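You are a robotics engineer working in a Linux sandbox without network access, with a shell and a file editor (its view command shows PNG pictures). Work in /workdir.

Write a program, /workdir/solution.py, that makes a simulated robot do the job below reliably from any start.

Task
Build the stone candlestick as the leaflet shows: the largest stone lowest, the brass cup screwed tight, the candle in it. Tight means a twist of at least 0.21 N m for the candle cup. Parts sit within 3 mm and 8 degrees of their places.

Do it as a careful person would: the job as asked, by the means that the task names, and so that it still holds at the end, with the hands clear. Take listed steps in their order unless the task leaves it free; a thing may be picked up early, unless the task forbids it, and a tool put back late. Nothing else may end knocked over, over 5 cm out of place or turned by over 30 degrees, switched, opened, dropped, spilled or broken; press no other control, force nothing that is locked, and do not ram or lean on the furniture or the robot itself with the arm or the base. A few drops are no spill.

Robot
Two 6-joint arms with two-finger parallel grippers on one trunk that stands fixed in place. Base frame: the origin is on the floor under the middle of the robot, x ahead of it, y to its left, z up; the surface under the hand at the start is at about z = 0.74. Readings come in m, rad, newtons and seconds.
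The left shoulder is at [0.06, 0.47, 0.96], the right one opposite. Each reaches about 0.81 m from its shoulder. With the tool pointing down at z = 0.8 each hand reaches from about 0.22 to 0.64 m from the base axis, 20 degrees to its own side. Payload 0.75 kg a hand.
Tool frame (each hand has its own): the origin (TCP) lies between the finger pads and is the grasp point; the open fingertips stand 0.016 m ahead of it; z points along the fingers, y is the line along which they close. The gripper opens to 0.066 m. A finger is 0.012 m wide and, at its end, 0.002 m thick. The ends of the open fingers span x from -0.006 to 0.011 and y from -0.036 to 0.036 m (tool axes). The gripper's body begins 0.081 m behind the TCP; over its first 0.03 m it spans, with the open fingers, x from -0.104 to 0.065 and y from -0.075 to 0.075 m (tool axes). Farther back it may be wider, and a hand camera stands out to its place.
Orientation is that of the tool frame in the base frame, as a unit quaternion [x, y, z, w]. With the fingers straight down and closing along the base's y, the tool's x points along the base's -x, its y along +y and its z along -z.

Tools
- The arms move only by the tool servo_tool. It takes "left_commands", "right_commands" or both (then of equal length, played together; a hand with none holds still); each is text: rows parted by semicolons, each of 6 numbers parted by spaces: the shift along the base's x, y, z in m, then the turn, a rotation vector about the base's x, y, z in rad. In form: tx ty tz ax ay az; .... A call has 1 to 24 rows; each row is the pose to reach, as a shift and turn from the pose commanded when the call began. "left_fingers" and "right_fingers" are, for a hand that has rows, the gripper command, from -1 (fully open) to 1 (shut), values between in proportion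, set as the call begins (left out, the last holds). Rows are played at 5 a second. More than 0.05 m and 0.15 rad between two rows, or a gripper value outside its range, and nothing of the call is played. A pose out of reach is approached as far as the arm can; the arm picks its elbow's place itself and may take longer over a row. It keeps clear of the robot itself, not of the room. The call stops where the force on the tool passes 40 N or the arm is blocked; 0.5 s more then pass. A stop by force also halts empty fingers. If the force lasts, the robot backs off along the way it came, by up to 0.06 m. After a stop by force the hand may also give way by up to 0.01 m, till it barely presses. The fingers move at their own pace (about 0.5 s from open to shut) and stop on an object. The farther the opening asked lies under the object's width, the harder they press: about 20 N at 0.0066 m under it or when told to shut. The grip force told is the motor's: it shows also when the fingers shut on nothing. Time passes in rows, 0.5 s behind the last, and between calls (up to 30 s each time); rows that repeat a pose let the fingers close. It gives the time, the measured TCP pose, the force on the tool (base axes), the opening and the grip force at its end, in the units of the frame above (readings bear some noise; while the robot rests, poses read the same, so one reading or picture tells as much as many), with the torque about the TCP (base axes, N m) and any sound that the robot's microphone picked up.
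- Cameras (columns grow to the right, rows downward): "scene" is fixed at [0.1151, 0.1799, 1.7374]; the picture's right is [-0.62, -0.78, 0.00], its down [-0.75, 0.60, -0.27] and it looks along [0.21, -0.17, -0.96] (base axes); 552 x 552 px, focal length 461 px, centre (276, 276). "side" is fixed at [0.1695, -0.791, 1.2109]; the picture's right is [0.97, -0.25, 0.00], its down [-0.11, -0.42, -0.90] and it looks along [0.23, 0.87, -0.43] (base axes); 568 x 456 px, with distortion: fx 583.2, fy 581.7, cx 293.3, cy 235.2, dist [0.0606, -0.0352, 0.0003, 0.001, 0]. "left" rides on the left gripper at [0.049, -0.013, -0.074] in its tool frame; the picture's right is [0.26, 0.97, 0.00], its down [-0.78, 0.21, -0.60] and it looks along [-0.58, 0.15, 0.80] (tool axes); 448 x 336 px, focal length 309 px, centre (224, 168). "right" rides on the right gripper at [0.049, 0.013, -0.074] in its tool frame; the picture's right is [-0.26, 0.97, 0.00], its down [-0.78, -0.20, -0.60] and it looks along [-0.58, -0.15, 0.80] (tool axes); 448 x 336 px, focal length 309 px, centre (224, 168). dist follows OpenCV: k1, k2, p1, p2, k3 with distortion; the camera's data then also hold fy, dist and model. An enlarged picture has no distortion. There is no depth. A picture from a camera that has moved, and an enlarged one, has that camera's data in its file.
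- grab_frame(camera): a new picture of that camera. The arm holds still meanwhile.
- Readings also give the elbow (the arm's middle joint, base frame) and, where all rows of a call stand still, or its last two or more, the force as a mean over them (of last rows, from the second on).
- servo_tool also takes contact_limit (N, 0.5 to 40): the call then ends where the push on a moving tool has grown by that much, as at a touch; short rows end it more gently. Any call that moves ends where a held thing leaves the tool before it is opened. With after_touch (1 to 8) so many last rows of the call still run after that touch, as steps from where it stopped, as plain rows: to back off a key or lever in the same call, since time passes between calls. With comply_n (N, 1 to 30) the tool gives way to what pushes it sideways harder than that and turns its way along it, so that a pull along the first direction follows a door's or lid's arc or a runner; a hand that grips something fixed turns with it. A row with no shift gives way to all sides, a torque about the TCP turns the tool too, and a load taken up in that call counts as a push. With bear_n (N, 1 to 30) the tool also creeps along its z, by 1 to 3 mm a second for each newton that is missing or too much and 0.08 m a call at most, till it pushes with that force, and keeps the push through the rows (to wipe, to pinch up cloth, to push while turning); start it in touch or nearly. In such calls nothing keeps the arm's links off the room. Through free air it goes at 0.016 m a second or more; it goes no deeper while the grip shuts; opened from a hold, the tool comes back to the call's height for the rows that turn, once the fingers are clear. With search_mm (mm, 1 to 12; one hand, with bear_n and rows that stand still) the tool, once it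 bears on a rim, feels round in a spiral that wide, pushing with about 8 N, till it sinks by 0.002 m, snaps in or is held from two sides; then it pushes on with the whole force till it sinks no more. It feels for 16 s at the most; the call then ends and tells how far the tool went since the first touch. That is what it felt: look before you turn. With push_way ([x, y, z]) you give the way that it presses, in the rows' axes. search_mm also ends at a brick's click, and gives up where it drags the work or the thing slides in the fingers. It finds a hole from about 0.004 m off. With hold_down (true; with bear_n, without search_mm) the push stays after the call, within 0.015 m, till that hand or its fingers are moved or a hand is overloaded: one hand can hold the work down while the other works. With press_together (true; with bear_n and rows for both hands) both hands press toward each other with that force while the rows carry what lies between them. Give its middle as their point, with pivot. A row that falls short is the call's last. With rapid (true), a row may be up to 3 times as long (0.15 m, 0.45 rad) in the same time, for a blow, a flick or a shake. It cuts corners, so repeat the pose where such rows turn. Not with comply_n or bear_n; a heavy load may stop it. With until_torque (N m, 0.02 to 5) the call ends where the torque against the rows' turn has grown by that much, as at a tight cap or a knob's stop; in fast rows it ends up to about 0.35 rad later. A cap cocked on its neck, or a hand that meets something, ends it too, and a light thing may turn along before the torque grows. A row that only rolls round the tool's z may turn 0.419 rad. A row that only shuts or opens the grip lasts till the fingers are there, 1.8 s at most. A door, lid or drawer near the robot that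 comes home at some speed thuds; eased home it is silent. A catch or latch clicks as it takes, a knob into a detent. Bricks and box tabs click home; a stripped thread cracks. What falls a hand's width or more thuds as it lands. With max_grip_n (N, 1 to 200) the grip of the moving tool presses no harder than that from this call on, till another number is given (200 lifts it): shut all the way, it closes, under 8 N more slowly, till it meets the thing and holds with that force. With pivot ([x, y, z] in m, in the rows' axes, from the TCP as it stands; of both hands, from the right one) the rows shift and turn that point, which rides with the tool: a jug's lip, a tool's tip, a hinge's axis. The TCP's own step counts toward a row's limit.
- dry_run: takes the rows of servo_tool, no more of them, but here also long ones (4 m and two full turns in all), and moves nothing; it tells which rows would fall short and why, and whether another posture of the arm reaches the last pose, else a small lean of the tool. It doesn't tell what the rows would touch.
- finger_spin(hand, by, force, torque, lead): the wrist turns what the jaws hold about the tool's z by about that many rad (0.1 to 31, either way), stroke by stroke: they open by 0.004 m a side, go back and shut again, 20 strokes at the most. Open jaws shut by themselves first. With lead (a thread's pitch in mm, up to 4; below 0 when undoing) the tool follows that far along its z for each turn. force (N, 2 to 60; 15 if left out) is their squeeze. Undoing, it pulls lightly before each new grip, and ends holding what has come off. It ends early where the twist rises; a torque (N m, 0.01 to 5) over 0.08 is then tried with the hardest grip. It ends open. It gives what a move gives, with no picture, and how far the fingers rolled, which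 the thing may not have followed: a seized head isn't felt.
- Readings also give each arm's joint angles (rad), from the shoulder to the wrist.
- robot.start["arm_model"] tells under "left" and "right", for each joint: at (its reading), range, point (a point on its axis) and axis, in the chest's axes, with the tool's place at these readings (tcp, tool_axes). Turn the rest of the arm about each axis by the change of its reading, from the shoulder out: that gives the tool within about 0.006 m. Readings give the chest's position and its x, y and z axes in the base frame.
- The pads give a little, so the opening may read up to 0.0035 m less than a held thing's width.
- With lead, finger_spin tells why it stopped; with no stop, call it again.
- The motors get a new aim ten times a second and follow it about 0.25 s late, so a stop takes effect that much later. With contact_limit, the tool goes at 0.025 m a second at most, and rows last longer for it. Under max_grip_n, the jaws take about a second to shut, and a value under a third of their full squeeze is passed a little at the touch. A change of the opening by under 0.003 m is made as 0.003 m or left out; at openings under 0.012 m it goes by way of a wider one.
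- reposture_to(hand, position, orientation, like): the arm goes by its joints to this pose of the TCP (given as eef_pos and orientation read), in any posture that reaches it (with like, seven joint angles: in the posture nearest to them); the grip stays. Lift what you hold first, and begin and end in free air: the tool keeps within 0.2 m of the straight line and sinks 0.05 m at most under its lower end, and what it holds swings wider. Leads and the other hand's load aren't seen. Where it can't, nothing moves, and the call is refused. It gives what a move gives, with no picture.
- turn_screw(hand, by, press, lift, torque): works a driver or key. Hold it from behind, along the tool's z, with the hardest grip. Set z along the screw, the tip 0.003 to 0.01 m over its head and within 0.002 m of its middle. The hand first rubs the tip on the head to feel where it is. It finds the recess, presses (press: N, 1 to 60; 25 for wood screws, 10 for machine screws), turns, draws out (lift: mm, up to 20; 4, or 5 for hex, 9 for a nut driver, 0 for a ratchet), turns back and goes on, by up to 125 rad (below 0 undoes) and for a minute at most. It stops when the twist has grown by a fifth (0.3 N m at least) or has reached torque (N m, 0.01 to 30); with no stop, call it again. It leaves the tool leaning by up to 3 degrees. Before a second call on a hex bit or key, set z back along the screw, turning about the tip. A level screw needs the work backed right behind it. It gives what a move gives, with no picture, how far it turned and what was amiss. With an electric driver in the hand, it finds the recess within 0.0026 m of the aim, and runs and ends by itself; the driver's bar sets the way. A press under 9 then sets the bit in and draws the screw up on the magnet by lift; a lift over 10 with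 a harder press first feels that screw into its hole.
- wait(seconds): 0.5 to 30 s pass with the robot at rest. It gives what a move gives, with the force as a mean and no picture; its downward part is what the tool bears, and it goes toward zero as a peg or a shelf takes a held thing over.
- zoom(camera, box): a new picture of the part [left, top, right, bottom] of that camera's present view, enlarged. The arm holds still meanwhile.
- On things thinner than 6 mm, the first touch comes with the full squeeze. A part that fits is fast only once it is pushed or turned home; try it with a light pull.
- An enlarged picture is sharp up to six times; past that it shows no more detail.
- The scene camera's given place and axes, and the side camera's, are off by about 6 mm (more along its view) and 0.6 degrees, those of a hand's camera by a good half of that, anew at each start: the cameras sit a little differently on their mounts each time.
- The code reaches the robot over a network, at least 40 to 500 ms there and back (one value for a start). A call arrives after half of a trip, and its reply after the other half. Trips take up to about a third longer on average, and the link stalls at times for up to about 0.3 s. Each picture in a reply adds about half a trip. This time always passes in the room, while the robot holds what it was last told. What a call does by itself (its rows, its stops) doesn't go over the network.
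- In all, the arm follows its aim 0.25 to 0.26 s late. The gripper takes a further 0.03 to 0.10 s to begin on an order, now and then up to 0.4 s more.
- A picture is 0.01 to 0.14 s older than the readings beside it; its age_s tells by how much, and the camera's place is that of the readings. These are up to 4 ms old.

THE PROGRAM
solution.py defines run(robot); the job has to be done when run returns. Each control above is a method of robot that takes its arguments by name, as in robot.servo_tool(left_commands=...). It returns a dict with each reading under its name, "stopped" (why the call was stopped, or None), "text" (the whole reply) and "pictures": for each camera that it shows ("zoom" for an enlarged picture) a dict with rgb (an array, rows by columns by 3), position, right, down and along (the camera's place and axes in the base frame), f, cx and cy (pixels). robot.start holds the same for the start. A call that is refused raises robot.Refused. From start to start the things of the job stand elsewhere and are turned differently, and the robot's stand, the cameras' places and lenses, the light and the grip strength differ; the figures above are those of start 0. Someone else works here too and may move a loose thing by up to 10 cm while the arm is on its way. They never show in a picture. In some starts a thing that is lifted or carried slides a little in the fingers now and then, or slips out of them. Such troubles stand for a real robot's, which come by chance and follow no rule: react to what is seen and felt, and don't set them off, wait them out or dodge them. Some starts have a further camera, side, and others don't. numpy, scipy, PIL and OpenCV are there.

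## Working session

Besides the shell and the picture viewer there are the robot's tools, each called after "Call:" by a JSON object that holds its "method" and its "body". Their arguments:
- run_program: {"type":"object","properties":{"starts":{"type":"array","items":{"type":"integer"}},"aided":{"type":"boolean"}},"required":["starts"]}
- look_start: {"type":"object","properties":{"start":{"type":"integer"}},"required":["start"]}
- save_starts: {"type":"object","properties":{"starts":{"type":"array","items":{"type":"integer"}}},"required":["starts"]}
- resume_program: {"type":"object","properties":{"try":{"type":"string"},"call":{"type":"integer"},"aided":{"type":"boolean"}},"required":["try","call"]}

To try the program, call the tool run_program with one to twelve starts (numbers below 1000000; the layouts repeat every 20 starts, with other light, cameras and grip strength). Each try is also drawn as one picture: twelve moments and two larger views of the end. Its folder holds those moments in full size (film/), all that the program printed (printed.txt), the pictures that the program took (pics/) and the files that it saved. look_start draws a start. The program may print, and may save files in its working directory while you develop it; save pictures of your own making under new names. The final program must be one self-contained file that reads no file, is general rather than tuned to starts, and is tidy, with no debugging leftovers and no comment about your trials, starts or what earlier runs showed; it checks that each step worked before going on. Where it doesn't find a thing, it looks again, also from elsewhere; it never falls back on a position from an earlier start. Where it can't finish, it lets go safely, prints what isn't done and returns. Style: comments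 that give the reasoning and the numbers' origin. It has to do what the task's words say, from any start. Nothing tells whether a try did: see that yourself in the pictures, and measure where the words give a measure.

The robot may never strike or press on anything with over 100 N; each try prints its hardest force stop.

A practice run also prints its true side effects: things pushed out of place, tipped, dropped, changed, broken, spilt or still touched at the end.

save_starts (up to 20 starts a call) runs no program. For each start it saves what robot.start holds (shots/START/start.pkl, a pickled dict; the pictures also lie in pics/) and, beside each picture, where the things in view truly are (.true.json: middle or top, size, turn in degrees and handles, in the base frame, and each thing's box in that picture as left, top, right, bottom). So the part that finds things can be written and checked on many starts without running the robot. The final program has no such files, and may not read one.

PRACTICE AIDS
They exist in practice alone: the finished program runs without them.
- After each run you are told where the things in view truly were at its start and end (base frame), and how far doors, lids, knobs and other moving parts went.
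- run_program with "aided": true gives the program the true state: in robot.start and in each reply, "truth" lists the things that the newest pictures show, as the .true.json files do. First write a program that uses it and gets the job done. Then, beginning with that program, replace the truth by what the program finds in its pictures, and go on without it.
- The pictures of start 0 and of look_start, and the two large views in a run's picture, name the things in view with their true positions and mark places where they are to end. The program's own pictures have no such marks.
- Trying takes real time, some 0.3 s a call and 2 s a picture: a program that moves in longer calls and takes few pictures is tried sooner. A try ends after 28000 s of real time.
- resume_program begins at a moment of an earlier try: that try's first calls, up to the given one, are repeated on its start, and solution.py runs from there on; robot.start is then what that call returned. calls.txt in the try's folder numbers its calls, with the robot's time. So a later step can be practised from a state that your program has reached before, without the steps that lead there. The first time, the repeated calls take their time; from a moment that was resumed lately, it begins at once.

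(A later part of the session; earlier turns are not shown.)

```bash
cd /workdir && ls -la . src dev runs && wc -l src/*.py
```

```text
.:
total 96
drwxr-xr-x  8 agent agent  4096 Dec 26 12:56 .
drwxr-xr-x 22 root  root   4096 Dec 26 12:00 ..
drwxr-xr-x  3 agent agent  4096 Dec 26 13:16 dev
-rw-r--r--  1 agent agent   617 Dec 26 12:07 look.py
drwxr-xr-x  2 agent agent  4096 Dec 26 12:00 pics
drwxr-xr-x 33 agent agent  4096 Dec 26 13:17 runs
drwxr-xr-x 22 agent agent  4096 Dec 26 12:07 shots
-rw-r--r--  1 agent agent 54787 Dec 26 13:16 solution.py
drwxr-xr-x  2 agent agent  4096 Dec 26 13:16 src
drwxr-xr-x  3 agent agent  4096 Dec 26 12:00 start0

dev:
total 224
drwxr-xr-x 3 agent agent  4096 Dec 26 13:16 .
drwxr-xr-x 8 agent agent  4096 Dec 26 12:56 ..
drwxr-xr-x 2 agent agent  4096 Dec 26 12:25 __pycache__
-rw-r--r-- 1 agent agent   365 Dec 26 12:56 build.py
-rw-r--r-- 1 agent agent  1605 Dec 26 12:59 c1.py
-rw-r--r-- 1 agent agent 49842 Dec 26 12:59 cal.pkl
-rw-r--r-- 1 agent agent  1273 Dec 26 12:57 data.py
-rw-r--r-- 1 agent agent   542 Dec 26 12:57 f1.py
-rw-r--r-- 1 agent agent  2659 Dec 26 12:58 f2.py
-rw-r--r-- 1 agent agent  3128 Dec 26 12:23 fit0.py
-rw-r--r-- 1 agent agent  1222 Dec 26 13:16 hook.py
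-rw-r--r-- 1 agent agent  3575 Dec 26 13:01 learn.py
-rw-r--r-- 1 agent agent  3944 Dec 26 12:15 lib0.py
-rw-r--r-- 1 agent agent  1860 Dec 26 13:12 mkparts.py
-rw-r--r-- 1 agent agent   844 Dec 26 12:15 mont.py
-rw-r--r-- 1 agent agent  1120 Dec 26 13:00 r1.py
-rw-r--r-- 1 agent agent  1302 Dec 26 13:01 r2.py
-rw-r--r-- 1 agent agent   914 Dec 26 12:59 s1.py
-rw-r--r-- 1 agent agent   997 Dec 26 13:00 s2.py
-rw-r--r-- 1 agent agent 51074 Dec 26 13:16 sol.py
-rw-r--r-- 1 agent agent  2352 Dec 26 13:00 stones0.pkl
-rw-r--r-- 1 agent agent  1238 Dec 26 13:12 sv1.py
-rw-r--r-- 1 agent agent   595 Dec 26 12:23 t1.py
-rw-r--r-- 1 agent agent   861 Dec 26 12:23 t2.py
-rw-r--r-- 1 agent agent  1013 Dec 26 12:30 t3.py
-rw-r--r-- 1 agent agent  2055 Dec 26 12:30 t4.py
-rw-r--r-- 1 agent agent   652 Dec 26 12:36 t5.py
-rw-r--r-- 1 agent agent   211 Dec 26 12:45 v1.py
-rw-r--r-- 1 agent agent   893 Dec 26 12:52 v2.py
-rw-r--r-- 1 agent agent  1373 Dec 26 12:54 v3.py
-rw-r--r-- 1 agent agent   792 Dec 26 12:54 v4.py
-rw-r--r-- 1 agent agent  2487 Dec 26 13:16 x1.py

runs:
total 132
drwxr-xr-x 33 agent agent 4096 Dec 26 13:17 .
drwxr-xr-x  8 agent agent 4096 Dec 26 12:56 ..
drwxr-xr-x  4 agent agent 4096 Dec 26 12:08 002_start10
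drwxr-xr-x  4 agent agent 4096 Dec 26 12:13 003_start10
drwxr-xr-x  4 agent agent 4096 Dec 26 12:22 004_start10
drwxr-xr-x  4 agent agent 4096 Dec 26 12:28 005_start13
drwxr-xr-x  4 agent agent 4096 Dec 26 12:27 005_start14
drwxr-xr-x  4 agent agent 4096 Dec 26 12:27 005_start15
drwxr-xr-x  4 agent agent 4096 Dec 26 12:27 005_start6
drwxr-xr-x  4 agent agent 4096 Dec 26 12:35 006_start10
drwxr-xr-x  4 agent agent 4096 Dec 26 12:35 006_start11
drwxr-xr-x  4 agent agent 4096 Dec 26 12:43 007_start0
drwxr-xr-x  4 agent agent 4096 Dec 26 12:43 007_start1
drwxr-xr-x  4 agent agent 4096 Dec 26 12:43 007_start2
drwxr-xr-x  4 agent agent 4096 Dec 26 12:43 007_start3
drwxr-xr-x  4 agent agent 4096 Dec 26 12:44 007_start4
drwxr-xr-x  4 agent agent 4096 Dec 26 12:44 007_start5
drwxr-xr-x  4 agent agent 4096 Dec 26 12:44 007_start6
drwxr-xr-x  4 agent agent 4096 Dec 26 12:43 007_start7
drwxr-xr-x  4 agent agent 4096 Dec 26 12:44 007_start8
drwxr-xr-x  4 agent agent 4096 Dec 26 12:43 007_start9
drwxr-xr-x  4 agent agent 4096 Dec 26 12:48 008_start10
drwxr-xr-x  4 agent agent 4096 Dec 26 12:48 008_start11
drwxr-xr-x  4 agent agent 4096 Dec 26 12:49 008_start12
drwxr-xr-x  4 agent agent 4096 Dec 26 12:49 008_start13
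drwxr-xr-x  4 agent agent 4096 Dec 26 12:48 008_start14
drwxr-xr-x  4 agent agent 4096 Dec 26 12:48 008_start15
drwxr-xr-x  4 agent agent 4096 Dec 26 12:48 008_start16
drwxr-xr-x  4 agent agent 4096 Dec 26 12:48 008_start17
drwxr-xr-x  4 agent agent 4096 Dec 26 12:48 008_start18
drwxr-xr-x  4 agent agent 4096 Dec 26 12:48 008_start19
drwxr-xr-x  4 agent agent 4096 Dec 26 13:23 009_start14
drwxr-xr-x  4 agent agent 4096 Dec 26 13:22 009_start15

src:
total 72
drwxr-xr-x 2 agent agent  4096 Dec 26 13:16 .
drwxr-xr-x 8 agent agent  4096 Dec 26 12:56 ..
-rw-r--r-- 1 agent agent  2827 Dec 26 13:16 a_geometry.py
-rw-r--r-- 1 agent agent  9243 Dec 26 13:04 b_shapes.py
-rw-r--r-- 1 agent agent 14110 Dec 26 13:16 c_vision.py
-rw-r--r-- 1 agent agent  2737 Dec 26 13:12 c_vision2_kit.py
-rw-r--r-- 1 agent agent  5333 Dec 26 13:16 d0_scene.py
-rw-r--r-- 1 agent agent 13639 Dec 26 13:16 d_arm.py
-rw-r--r-- 1 agent agent  3185 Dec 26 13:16 e_gauge.py
   95 src/a_geometry.py
  180 src/b_shapes.py
  254 src/c_vision.py
   37 src/c_vision2_kit.py
   95 src/d0_scene.py
  235 src/d_arm.py
   59 src/e_gauge.py
  955 total
```

```bash
cd /workdir && cat src/a_geometry.py src/b_shapes.py
```

```text
"""Builds the stone candlestick.

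The scene camera says roughly where the parts lie.  Everything fine is done with the hand cameras, by laying a
known outline of a part on the edges in a picture.  The plinth, seen from several sides, is also the gauge that
takes the joints' errors out of each arm's readings.  Each part is looked at, taken, measured again as it sits in
the fingers, brought over the rod and let down; then it is checked that it is on.

Poses are 4 x 4 matrices; lengths are in metres and angles in radians.
"""
import itertools

import cv2
import numpy as np
from scipy.optimize import least_squares
from scipy.spatial.transform import Rotation

TABLE = 0.74                    # height of the table top, from the task sheet
UP = np.array([0.0, 0.0, 1.0])
DOWN = np.diag([-1.0, 1.0, -1.0])       # the tool's axes with the fingers down and the camera toward the robot


class Trouble(Exception):
    """A step did not work; the caller looks again and starts the step anew."""


# ------------------------------------------------------------------------------------------------- geometry

def norm(v):
    return np.linalg.norm(v, axis=-1)


def unit(v):
    return v / np.maximum(norm(v), 1e-12)[..., None]


def wrap(angle):
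    return (angle + np.pi) % (2 * np.pi) - np.pi


def turn(x=0.0, y=0.0, z=0.0):
    """The rotation matrix of a rotation vector."""
    return cv2.Rodrigues(np.array([x, y, z], float))[0]


def turn_of(matrix):
    return Rotation.from_matrix(matrix[:3, :3]).as_rotvec()


def turn_between(a, b):
    """The shortest rotation that takes the direction a to the direction b."""
    axis = np.cross(a, b)
    return turn(*unit(axis) * np.arctan2(norm(axis), np.dot(a, b)))


def frame(place=(0, 0, 0), axes=np.eye(3)):
    pose = np.eye(4)
    pose[:3, :3], pose[:3, 3] = axes, place
    return pose


def inverse(pose):
    return frame(-pose[:3, :3].T @ pose[:3, 3], pose[:3, :3].T)


def carry(pose, points):
    return np.asarray(points, float) @ pose[:3, :3].T + pose[:3, 3]


def shifted(pose, by):
    return frame(pose[:3, 3] + by, pose[:3, :3])


def nudged(pose, step):
    """The pose shifted by step[:3] and turned about its own origin by step[3:]."""
    return frame(pose[:3, 3] + step[:3], turn(*step[3:]) @ pose[:3, :3])


def step_between(start, end):
    """The step that nudges one pose to the other."""
    return np.r_[end[:3, 3] - start[:3, 3], turn_of(end[:3, :3] @ start[:3, :3].T)]


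def heading(pose):
    return np.arctan2(pose[1, 0], pose[0, 0])


def lean(pose):
    """The angle between a pose's z axis and the vertical."""
    return np.arccos(np.clip(pose[2, 2], -1, 1))


def ring(count):
    """Unit vectors round the z axis."""
    angle = (np.arange(count) + 0.5) * 2 * np.pi / count
    return np.c_[np.cos(angle), np.sin(angle), np.zeros(count)]


# ------------------------------------------------------------------------------------------------- shapes
# A shape's outline(eye) gives, in the shape's own frame, points on the edges seen from the eye, for each the
# outward normal of the plane through the eye and that edge, and a kind: RIM for an edge of any sort, HOLE where
# the side that the normal points to is dark, LIT where it is bright.
RIM, HOLE, LIT = 0, -1, 1
ROD_RADIUS, ROD_TOP, PLINTH_HALF, PLINTH_TOP = 0.004, 0.152, 0.065, 0.026      # heights above the table


def edge_normals(points, tangents, outward, eye):
    normals = unit(np.cross(tangents, points - eye))
    return normals * np.where((normals * outward).sum(-1) < 0, -1, 1)[..., None]


def joined(pieces):
    return (np.vstack([p[0] for p in pieces]), np.vstack([p[1] for p in pieces]),
            np.concatenate([np.full(len(p[0]), p[2]) for p in pieces]))


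def box(low, high):
    return np.array(list(itertools.product(*zip(low, high))), float)


def block_outline(corners, eye, spacing, bevel=0.0):
    """Points and normals along the silhouette of a convex block, grown by the radius of its edges."""
    middle = corners.mean(0)
    rays = (corners - eye) @ turn_between(UP, unit(middle - eye))
    order = cv2.convexHull((rays[:, :2] / rays[:, 2:]).astype(np.float32), returnPoints=False)[:, 0]
    points, tangents = [], []
    for start, end in zip(corners[order], corners[np.roll(order, 1)]):
        count = max(int(norm(end - start) / spacing), 1)
        points.append(start + np.outer((np.arange(count) + 0.5) / count, end - start))
        tangents.append(np.tile(end - start, (count, 1)))
    points = np.vstack(points)
    normals = edge_normals(points, np.vstack(tangents), points - middle, eye)
    return points + bevel * normals, normals


class Fingers:
    """The two fingers in the tool's frame, as wedges measured from the hand cameras' pictures."""
    tip = box((-0.0012, 0.0, 0.0156), (0.0086, 0.0020, 0.0156))[::2]        # y counts from the pad outward
    root = box((-0.0176, 0.0046, -0.03), (0.0178, 0.0221, -0.03))[::2]

    def __init__(self, gap):
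        self.gap = gap

    def wedges(self, length=1.0):
        corners = np.vstack([self.tip, self.tip + length * (self.root - self.tip)]) + [0, self.gap / 2, 0]
        return corners, corners * [1, -1, 1]

    def outline(self, eye):
        pieces = []
        for wedge in self.wedges():
            points, normals = block_outline(wedge, eye, 0.002)
            free = points[:, 2] > -0.02         # further back the wedge runs into the finger's base
            pieces.append((points[free], normals[free], LIT))
        return joined(pieces)


class Plinth:
    """The slate block with its rod; the origin lies on the table, under the rod."""
    bevel = 0.003
    corners = box((bevel - PLINTH_HALF,) * 2 + (bevel,), (PLINTH_HALF - bevel,) * 2 + (PLINTH_TOP - bevel,))
    half = np.array([PLINTH_HALF, PLINTH_HALF, 0.0])

    def __init__(self):
        self.built = PLINTH_TOP         # the height up to which parts cover the rod

    def skin(self):
        flat = np.linspace(-PLINTH_HALF, PLINTH_HALF, 17)
        top = [(x, y, PLINTH_TOP) for x in flat for y in flat]
        return np.vstack([top] + [ring(6) * ROD_RADIUS + UP * z for z in np.linspace(PLINTH_TOP, ROD_TOP, 30)])

    def outline(self, eye):
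        pieces = [(*block_outline(self.corners, eye, 0.005, self.bevel), LIT)]
        rod = np.outer(np.arange(self.built + 0.004, ROD_TOP - 0.002, 0.004), UP)
        across = unit(np.cross(UP, rod - eye))
        pieces += [(rod + side * ROD_RADIUS * across, side * across, RIM) for side in (-1, 1)]
        return joined(pieces)


POWERS = np.array([p for p in itertools.product(range(6), repeat=3) if sum(p) <= 5 and p[2] <= 1])


class Stone:
    """A drilled pebble; the origin is the middle of its hole, z runs along the hole and x along its length.

    A convex body is given by how far it reaches in each direction.  Here that is an ellipsoid's reach, changed
    by a polynomial in the direction (the terms are POWERS, the factors in thousandths).
    """

    def __init__(self, half, factors, mouth):
        self.half, self.factors = np.array(half), np.array(factors) / 1000
        self.mouth = np.array(mouth)        # the hole's upper rim: radius, height and its slopes along x and y

    def terms(self, directions):
        scaled = directions * self.half
        return norm(scaled)[..., None] * (unit(scaled)[..., None, :] ** POWERS).prod(-1)

    def reach(self, directions):
        return norm(directions * self.half) + self.terms(directions) @ self.factors

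    def touch(self, directions):
        """The surface points that have these normals: the gradient of the reach."""
        steps = np.eye(3) * 1e-4
        return (self.reach(directions[:, None] + steps) - self.reach(directions[:, None] - steps)) / 2e-4

    def skin(self):
        return self.touch(np.vstack([unit((ring(32) + UP * z) / self.half) for z in (-1, -0.3, 0, 0.3, 0.7, 1.5)]))

    def outline(self, eye):
        # Normals are spread evenly on the sphere that the ellipsoid is a stretched copy of, then leaned toward
        # the eye until their tangent planes pass through it.
        toward = unit(eye / self.half)
        around = ring(72) @ turn_between(UP, toward).T
        leaning = np.zeros((len(around), 1))
        for _ in range(4):
            normals = (around + leaning * toward) / self.half
            leaning = leaning + ((self.reach(normals) - normals @ eye) / norm(eye / self.half))[:, None]
        normals = unit((around + leaning * toward) / self.half)
        out = ring(24)
        rim = out * self.mouth[0]
        rim[:, 2] = (self.mouth[1] + rim[:, :2] @ self.mouth[2:]) * np.sign(eye[2])
        tangents = np.roll(rim, 1, 0) - np.roll(rim, -1, 0)
        return joined([(self.touch(normals), normals, RIM), (rim, edge_normals(rim, tangents, -out, eye), HOLE)])


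class Turned:
    """A turned part, given by its cross-section: corners (radius, height) in mm, anticlockwise, about an origin
    on the axis at half height.  Where creases is false, the corners show only in the silhouette."""
    cell = 0.0001

    def __init__(self, section, creases=True):
        self.section, self.creases = np.array(section) / 1000, creases
        self.half = np.array([self.section[:, 0].max()] * 2 + [self.section[:, 1].max()])
        self.solid = np.zeros((int(2 * self.half[2] / self.cell) + 5, int(self.half[0] / self.cell) + 5), np.uint8)
        cv2.fillPoly(self.solid, [np.round(self.cells(self.section)).astype(np.int32)], 1)
        self.solid = cv2.erode(self.solid, np.ones((3, 3)))

    def cells(self, places):
        return (places + [0, self.half[2]]) / self.cell + [0, 1]

    def reach(self, directions):
        return (np.stack([norm(directions[..., :2]), directions[..., 2]], -1) @ self.section.T).max(-1)

    def skin(self):
        ends = zip(self.section, np.roll(self.section, 1, 0))
        places = np.vstack([np.linspace(a, b, int(norm(b - a) / 0.006) + 1, endpoint=False) for a, b in ends])
        return np.vstack([ring(int(radius / 0.001) + 1) * radius + UP * height for radius, height in places])

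    def in_sight(self, points, eye):
        path = points[:, None] + unit(eye - points)[:, None] * np.geomspace(0.0004, 0.07, 50)[:, None]
        cells = self.cells(np.stack([norm(path[..., :2]), path[..., 2]], -1)).round().astype(int)
        cells = np.clip(cells, 0, np.array(self.solid.shape[::-1]) - 1)
        return ~self.solid[cells[..., 1], cells[..., 0]].any(1)

    def outline(self, eye):
        sides = np.roll(self.section, -1, 0) - self.section
        faces = unit(sides[:, ::-1] * [1, -1])      # outward normals of the sides that begin at each corner
        pieces = []
        for (radius, height), side, face, last in zip(self.section, sides, faces, np.roll(faces, 1, 0)):
            if radius > 0.003:
                out = ring(max(int(radius / 0.00035), 24))
                points = out * radius + UP * height
                facing = [((out * f[0] + UP * f[1]) * (eye - points)).sum(-1) > 0 for f in (face, last)]
                keep = (facing[0] | facing[1]) if self.creases else (facing[0] != facing[1])
                points, out = points[keep], out[keep]
                pieces.append((points, edge_normals(points, np.cross(UP, out), out, eye)))
            # An outer wall's silhouette lies where its normal is square to the line of sight.
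            cosine = (radius + face[1] * (height - eye[2]) / max(face[0], 1e-6)) / max(norm(eye[:2]), 1e-6)
            if face[0] > 0.1 and radius > 0.003 and abs(cosine) < 0.95:
                count = max(int(norm(side) / 0.002), 1)
                along = [radius, height] + np.outer((np.arange(count) + 0.5) / count, side)
                for angle in np.arctan2(eye[1], eye[0]) + np.arccos(cosine) * np.array([-1, 1]):
                    basis = np.array([[np.cos(angle), np.sin(angle), 0], UP])
                    pieces.append((along @ basis, np.tile(face @ basis, (count, 1))))
        points, normals, kinds = joined([(*piece, RIM) for piece in pieces])
        keep = self.in_sight(points, eye)
        return points[keep], normals[keep], kinds[keep]
```

```bash
cd /workdir && cat src/c_vision.py
```

```text
# ------------------------------------------------------------------------------------------------- pictures

def camera_pose(picture):
    axes = np.array([picture["right"], picture["down"], picture["along"]], float).T
    return frame(picture["position"], Rotation.from_matrix(axes).as_matrix())


def sample(image, pixels):
    """The image's values at these places; a pixel's middle lies at +0.5."""
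    flat = (pixels.reshape(len(pixels), -1, 2) - 0.5).astype(np.float32)
    values = cv2.remap(image, flat[..., 0], flat[..., 1], cv2.INTER_LINEAR, borderMode=cv2.BORDER_REPLICATE)
    return values.reshape(pixels.shape[:-1] + image.shape[2:])


class View:
    """A picture with its camera's pose, and a mask of the pixels that nothing is known to hide."""

    def __init__(self, picture, pose):
        self.rgb = np.asarray(picture["rgb"])[..., :3]
        self.image = cv2.GaussianBlur(self.rgb.astype(np.float32), (0, 0), 0.8)
        self.pose, self.focal, self.centre = pose, picture["f"], np.array([picture["cx"], picture["cy"]])
        self.open = np.ones(self.rgb.shape[:2], np.float32)
        self.open[:3] = self.open[-3:] = self.open[:, :3] = self.open[:, -3:] = 0

    @property
    def eye(self):
        return self.pose[:3, 3]

    def pixels(self, points):
        local = carry(inverse(self.pose), points)
        return self.centre + self.focal * local[..., :2] / np.maximum(local[..., 2:], 0.005)

    def hide(self, points, margin=3):
        """Masks the convex hull of these points."""
        hull = cv2.convexHull(np.clip(self.pixels(points), -9000, 9000).astype(np.int32))
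        cv2.fillConvexPoly(self.open, hull, 0)
        cv2.polylines(self.open, [hull], True, 0, 2 * margin)

    def sites(self, points, normals):
        """Where edge points fall, which way their edges face there, and the pixels to a metre that way."""
        pixels = self.pixels(points)
        facing = (self.pixels(points + 1e-5 * normals) - pixels) / 1e-5
        return pixels, unit(facing), norm(facing)

    def edges(self, pixels, facing, kinds, reach):
        """The likeliest edge within reach (pixels) of each site: how far out it lies and its contrast."""
        offsets = np.arange(-reach - 1.5, reach + 1.6, 0.5)
        line = pixels[:, None] + facing[:, None] * offsets[:, None]
        sideways = facing[:, None, ::-1] * [1, -1]
        profile = sum(sample(self.image, line + k * sideways) for k in (-1.5, 0, 1.5)) / 3
        slope, offsets = profile[:, 2:] - profile[:, :-2], offsets[1:-1]
        strength = np.where(kinds[:, None] == RIM, norm(slope) / 3 ** 0.5, slope.mean(-1) * kinds[:, None])
        # Contrast is taken against the local brightness, so that dark and bright pictures count alike.
        contrast = strength / (profile[:, 1:-1].mean(-1) + 30) * sample(self.open, line[:, 1:-1])
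        peak = (strength[:, 1:-1] >= strength[:, :-2]) & (strength[:, 1:-1] >= strength[:, 2:])
        rank = np.sqrt(np.maximum(contrast[:, 1:-1], 0)) * peak * np.exp(-0.5 * (offsets[1:-1] / reach) ** 2)
        rows, best = np.arange(len(pixels)), rank.argmax(1) + 1
        before, at, after = strength[rows, best - 1], strength[rows, best], strength[rows, best + 1]
        fine = np.clip(0.25 * (before - after) / np.minimum(before - 2 * at + after, -1e-6), -0.25, 0.25)
        return offsets[best] + fine, contrast[rows, best] * (rank.max(1) > 0)


class Fit:
    """A shape laid on the edges in one or more views.

    doubt gives the standard deviations of the guess along and about the three axes, and capture how far off its
    outline may lie.  pose is the result, spread its covariance, and match the share of the outline in sight
    that lies on an edge.
    """

    def __init__(self, shape, guess, views, doubt, capture=0.004):
        self.pose = guess
        prior = np.diag(1 / np.square(doubt))
        # The search narrows to 2 px, or to 0.4 mm in a close view, where the shapes are the coarser of the two.
        pixel = np.array([norm(view.eye - guess[:3, 3]) / view.focal for view in views])
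        last = np.maximum(2 * pixel, 0.0004)
        rounds = 4 + int(2 * np.log2(max(capture / last.min(), 1)))
        for reaches in [*np.geomspace(np.maximum(capture, last), last, rounds), last]:
            slopes, misses, contrast, reach, grain = (np.concatenate(part) for part in zip(
                *(self.measure(shape, *each) for each in zip(views, reaches, last / 5))))
            # Edges under a contrast of 1 % are grain; from 4 % on they are as good as they get.
            weights = np.clip((contrast - 0.01) / 0.03, 0, 1) / grain ** 2
            back, step = step_between(self.pose, guess), np.zeros(6)
            for width in (reach / 2, reach / 3, reach / 4, reach / 4):
                robust = weights / (1 + ((misses - slopes @ step) / width) ** 2)
                information = slopes.T @ (slopes * robust[:, None]) + prior
                step = np.linalg.solve(information, slopes.T @ (robust * misses) + prior @ back)
            self.pose = nudged(self.pose, step)
        self.spread, self.seen = np.linalg.inv(information), len(misses)
        close = np.exp(-0.5 * ((misses - slopes @ step) / (2 * grain)) ** 2)
        self.match = np.sum(close * np.clip((contrast - 0.005) / 0.01, 0, 1)) / max(self.seen, 30)

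    def measure(self, shape, view, reach, grain):
        points, normals, kinds = shape.outline(carry(inverse(self.pose), view.eye))
        arms, normals = points @ self.pose[:3, :3].T, normals @ self.pose[:3, :3].T
        pixels, facing, scales = view.sites(arms + self.pose[:3, 3], normals)
        offsets, contrast = view.edges(pixels, facing, kinds, round(min(reach * np.median(scales), 60)))
        seen = sample(view.open, pixels) > 0.99
        same = np.ones(seen.sum())
        return (np.c_[normals, np.cross(arms, normals)][seen], (offsets / scales)[seen], contrast[seen],
                reach * same, grain * same)


# ------------------------------------------------------------------------------------------------- finding things
# Colours are compared as tones: the logarithms of brightness, red over green and green over blue, each taken
# against the table's wood in the same picture.  That takes out the light and the camera's cast.
BOARD_TONE, BOARD_HEIGHT = np.array([-0.10, -0.37, -0.31]), 0.008
CELL, UNSEEN = 0.002, 9
GRID = np.stack(np.meshgrid(np.arange(0.18, 0.76, CELL), np.arange(-0.66, 0.66, CELL), indexing="ij"), -1)


def tones(rgb):
    red, green, blue = np.moveaxis(np.log(rgb + 8.0), -1, 0)
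    return np.stack([(red + green + blue) / 3, red - green, green - blue], -1)


def cell_of(points):
    index = np.round((np.asarray(points)[..., :2] - GRID[0, 0]) / CELL).astype(int)
    return tuple(np.moveaxis(np.clip(index, 0, np.array(GRID.shape[:2]) - 1), -1, 0))


def disc_mean(values, radius):
    size = 2 * round(radius / CELL) + 1
    disc = cv2.getStructuringElement(cv2.MORPH_ELLIPSE, (size, size)).astype(np.float32)
    return cv2.filter2D(values.astype(np.float32), -1, disc / disc.sum())


def grown(mask, radius):
    return disc_mean(mask, radius) > 1e-3


def cells_within(points):
    """The cells of GRID inside the convex hull of these points, seen from above."""
    mask = np.zeros(GRID.shape[:2], np.uint8)
    corners = np.round((np.asarray(points)[:, 1::-1] - GRID[0, 0, ::-1]) / CELL).astype(np.int32)
    return cv2.fillConvexPoly(mask, cv2.convexHull(corners), 1) > 0


def likeness(tone, wanted, spread):
    return np.exp(-0.5 * np.square((tone - wanted) / spread).sum(-1))


def wood_tone(view):
    """The table's tone in a view.  Between its front edge and the leaflet nearly all is wood or blue board."""
    places = GRID[cell_of([0.27, 0])[0]:cell_of([0.58, 0])[0]:2, ::2]
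    pixels = view.pixels(np.dstack([places, np.full(places.shape[:2], TABLE)]))
    ground = tones(sample(view.image, pixels))[sample(view.open, pixels) > 0.99]
    if len(ground) < 50:
        ground = tones(view.image[::8, ::8]).reshape(-1, 3)
    ground = ground[ground[:, 0] > np.percentile(ground[:, 0], 80) - 0.4]
    return np.median(ground - np.outer(ground[:, 1] + ground[:, 2] < -0.1, BOARD_TONE), axis=0)


class Look:
    """Views taken at one time, which can be laid flat on GRID at any height."""

    def __init__(self, views):
        self.views, self.woods, self.layers = views, [wood_tone(view) for view in views], {}

    def flat(self, height):
        """Each cell's tone, and the number of the view that gave it or -1."""
        if height not in self.layers:
            points, nearest = np.dstack([GRID, np.full(GRID.shape[:2], height)]), np.full(GRID.shape[:2], np.inf)
            tone, source = np.full(points.shape, UNSEEN, np.float32), np.full(GRID.shape[:2], -1)
            for index, view in enumerate(self.views):
                pixels = view.pixels(points)
                off_middle = norm(pixels - np.array(view.rgb.shape[1::-1]) / 2)
                better = (sample(view.open, pixels) > 0.99) & (off_middle < nearest)
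                tone[better] = tones(sample(view.image, pixels)[better]) - self.woods[index]
                source[better], nearest[better] = index, off_middle[better]
            self.layers[height] = tone, source
        return self.layers[height]


class Part:
    """One thing of the kit.  rest is the height of its origin above the table as it is laid out."""

    def __init__(self, name, shape, tone, spread, rest):
        self.name, self.shape, self.tone, self.spread, self.rest = name, shape, tone, spread, rest
        self.skin, self.half = shape.skin(), shape.half
        self.pose, self.built = None, False

    def stances(self, fallen):
        """The ways it may be turned, as it is laid out or after a fall."""
        if isinstance(self.shape, Plinth):
            return [] if fallen else [turn(z=a) for a in np.arange(4) * np.pi / 8]
        if isinstance(self.shape, Stone):
            return [turn(z=a) @ turn(x=np.pi * fallen) for a in np.arange(8) * np.pi / 4]
        if not fallen:
            return [np.eye(3)]
        lying = [turn(z=a) @ turn(y=np.pi / 2) for a in np.arange(16) * np.pi / 8]
        return [turn(x=np.pi)] + (lying if self.half[2] > 0.01 else [])

    def doubt(self, across, height):
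        """Standard deviations for a Fit.  Only a stone is apt to lie askew, on a board's edge."""
        tilt = {Plinth: 0.003, Stone: 0.08, Turned: 0.03}[type(self.shape)]
        return [across, across, height, tilt, tilt, 0.3]

    def candidates(self, tone, allowed):
        """The cells where the map looks most like this part: its colour inside, another one around it."""
        like = likeness(tone, self.tone, self.spread)
        inner, outer = 0.85 * self.half[1], 1.1 * self.half[0] + 0.004
        body = disc_mean(like, inner)
        like = np.maximum(like, 0.5 * (tone[..., 0] == UNSEEN))
        near, far = disc_mean(like, outer) * outer ** 2, disc_mean(like, outer + 0.01) * (outer + 0.01) ** 2
        around = (far - near) / ((outer + 0.01) ** 2 - outer ** 2)
        score = np.maximum(body - around, 0)
        if isinstance(self.shape, Stone):       # the dark hole gives away even the stone of the table's colour
            shade = np.minimum(tone[..., 0], 0.5)
            score += body * np.clip(disc_mean(shade, 0.01) - disc_mean(shade, 0.002), 0, 1)
        score = score * allowed
        for _ in range(5):
            cell = np.unravel_index(score.argmax(), score.shape)
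            if score[cell] < 0.08:
                return
            yield cell
            score[norm(GRID - GRID[cell]) < 1.3 * self.half[1]] = 0

    def rate(self, fit, view, wood):
        """Gives a Fit its merit: the outline's match, lessened where little of the outline is in sight, where
        the inside lacks this part's colour, and where that colour goes on outside."""
        points = carry(fit.pose, self.shape.outline(carry(inverse(fit.pose), view.eye))[0])
        hull = cv2.convexHull(np.clip(view.pixels(points), -9000, 9000).astype(np.int32))
        inside, band = np.zeros((2,) + view.open.shape, np.uint8)
        cv2.fillConvexPoly(inside, hull, 1)
        cv2.polylines(band, [hull], True, 1, min(int(0.016 * view.focal / norm(view.eye - fit.pose[:3, 3])) + 1, 99))
        within, beyond = (likeness(tones(view.image[(mask > 0) & (view.open > 0)]) - wood, self.tone, self.spread)
                          for mask in (inside, band > inside))
        within, beyond = within.sum() / max(len(within), 1), beyond.sum() / max(len(beyond), 1)
        beyond = max(beyond - likeness(np.zeros(3), self.tone, self.spread), 0)
        fit.merit = fit.match * min(2 * fit.seen / len(points), 1) * min(within / 0.35, 1) * (1 - beyond)
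        return fit

    def search(self, look, allowed, fallen=False, loose=False):
        """The best Fit of this part in the allowed cells, or None if nothing there passes for it.  fallen also
        tries it lying or upside down; loose is for a camera whose pose is not yet gauged."""
        doubt = [0.02] * 3 + [0.06, 0.06, 0.3] if loose else self.doubt(0.01, 0.004)
        level = TABLE + (0.02 if fallen or self.rest < 0.04 else self.rest)
        tone, source = look.flat(level)
        best = None
        for cell in self.candidates(tone, allowed & (source >= 0)):
            view, wood = look.views[source[cell]], look.woods[source[cell]]
            sight = np.r_[GRID[cell], level] - view.eye
            for axes in self.stances(False) + (self.stances(True) if fallen else []):
                height = TABLE + (np.abs(axes[2]) @ self.half + 0.004 if fallen and self.rest else self.rest)
                spot = view.eye + sight * (max(height, TABLE + 0.02) - view.eye[2]) / sight[2]
                fit = Fit(self.shape, frame([*spot[:2], height], axes), [view], doubt, 0.006 + 0.08 * self.half[0])
                if best is None or fit.match > best.merit:
                    best = max(filter(None, (best, self.rate(fit, view, wood))), key=lambda each: each.merit)
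            if best.merit > 0.7:
                break
        return best if best and best.merit > 0.5 else None
```

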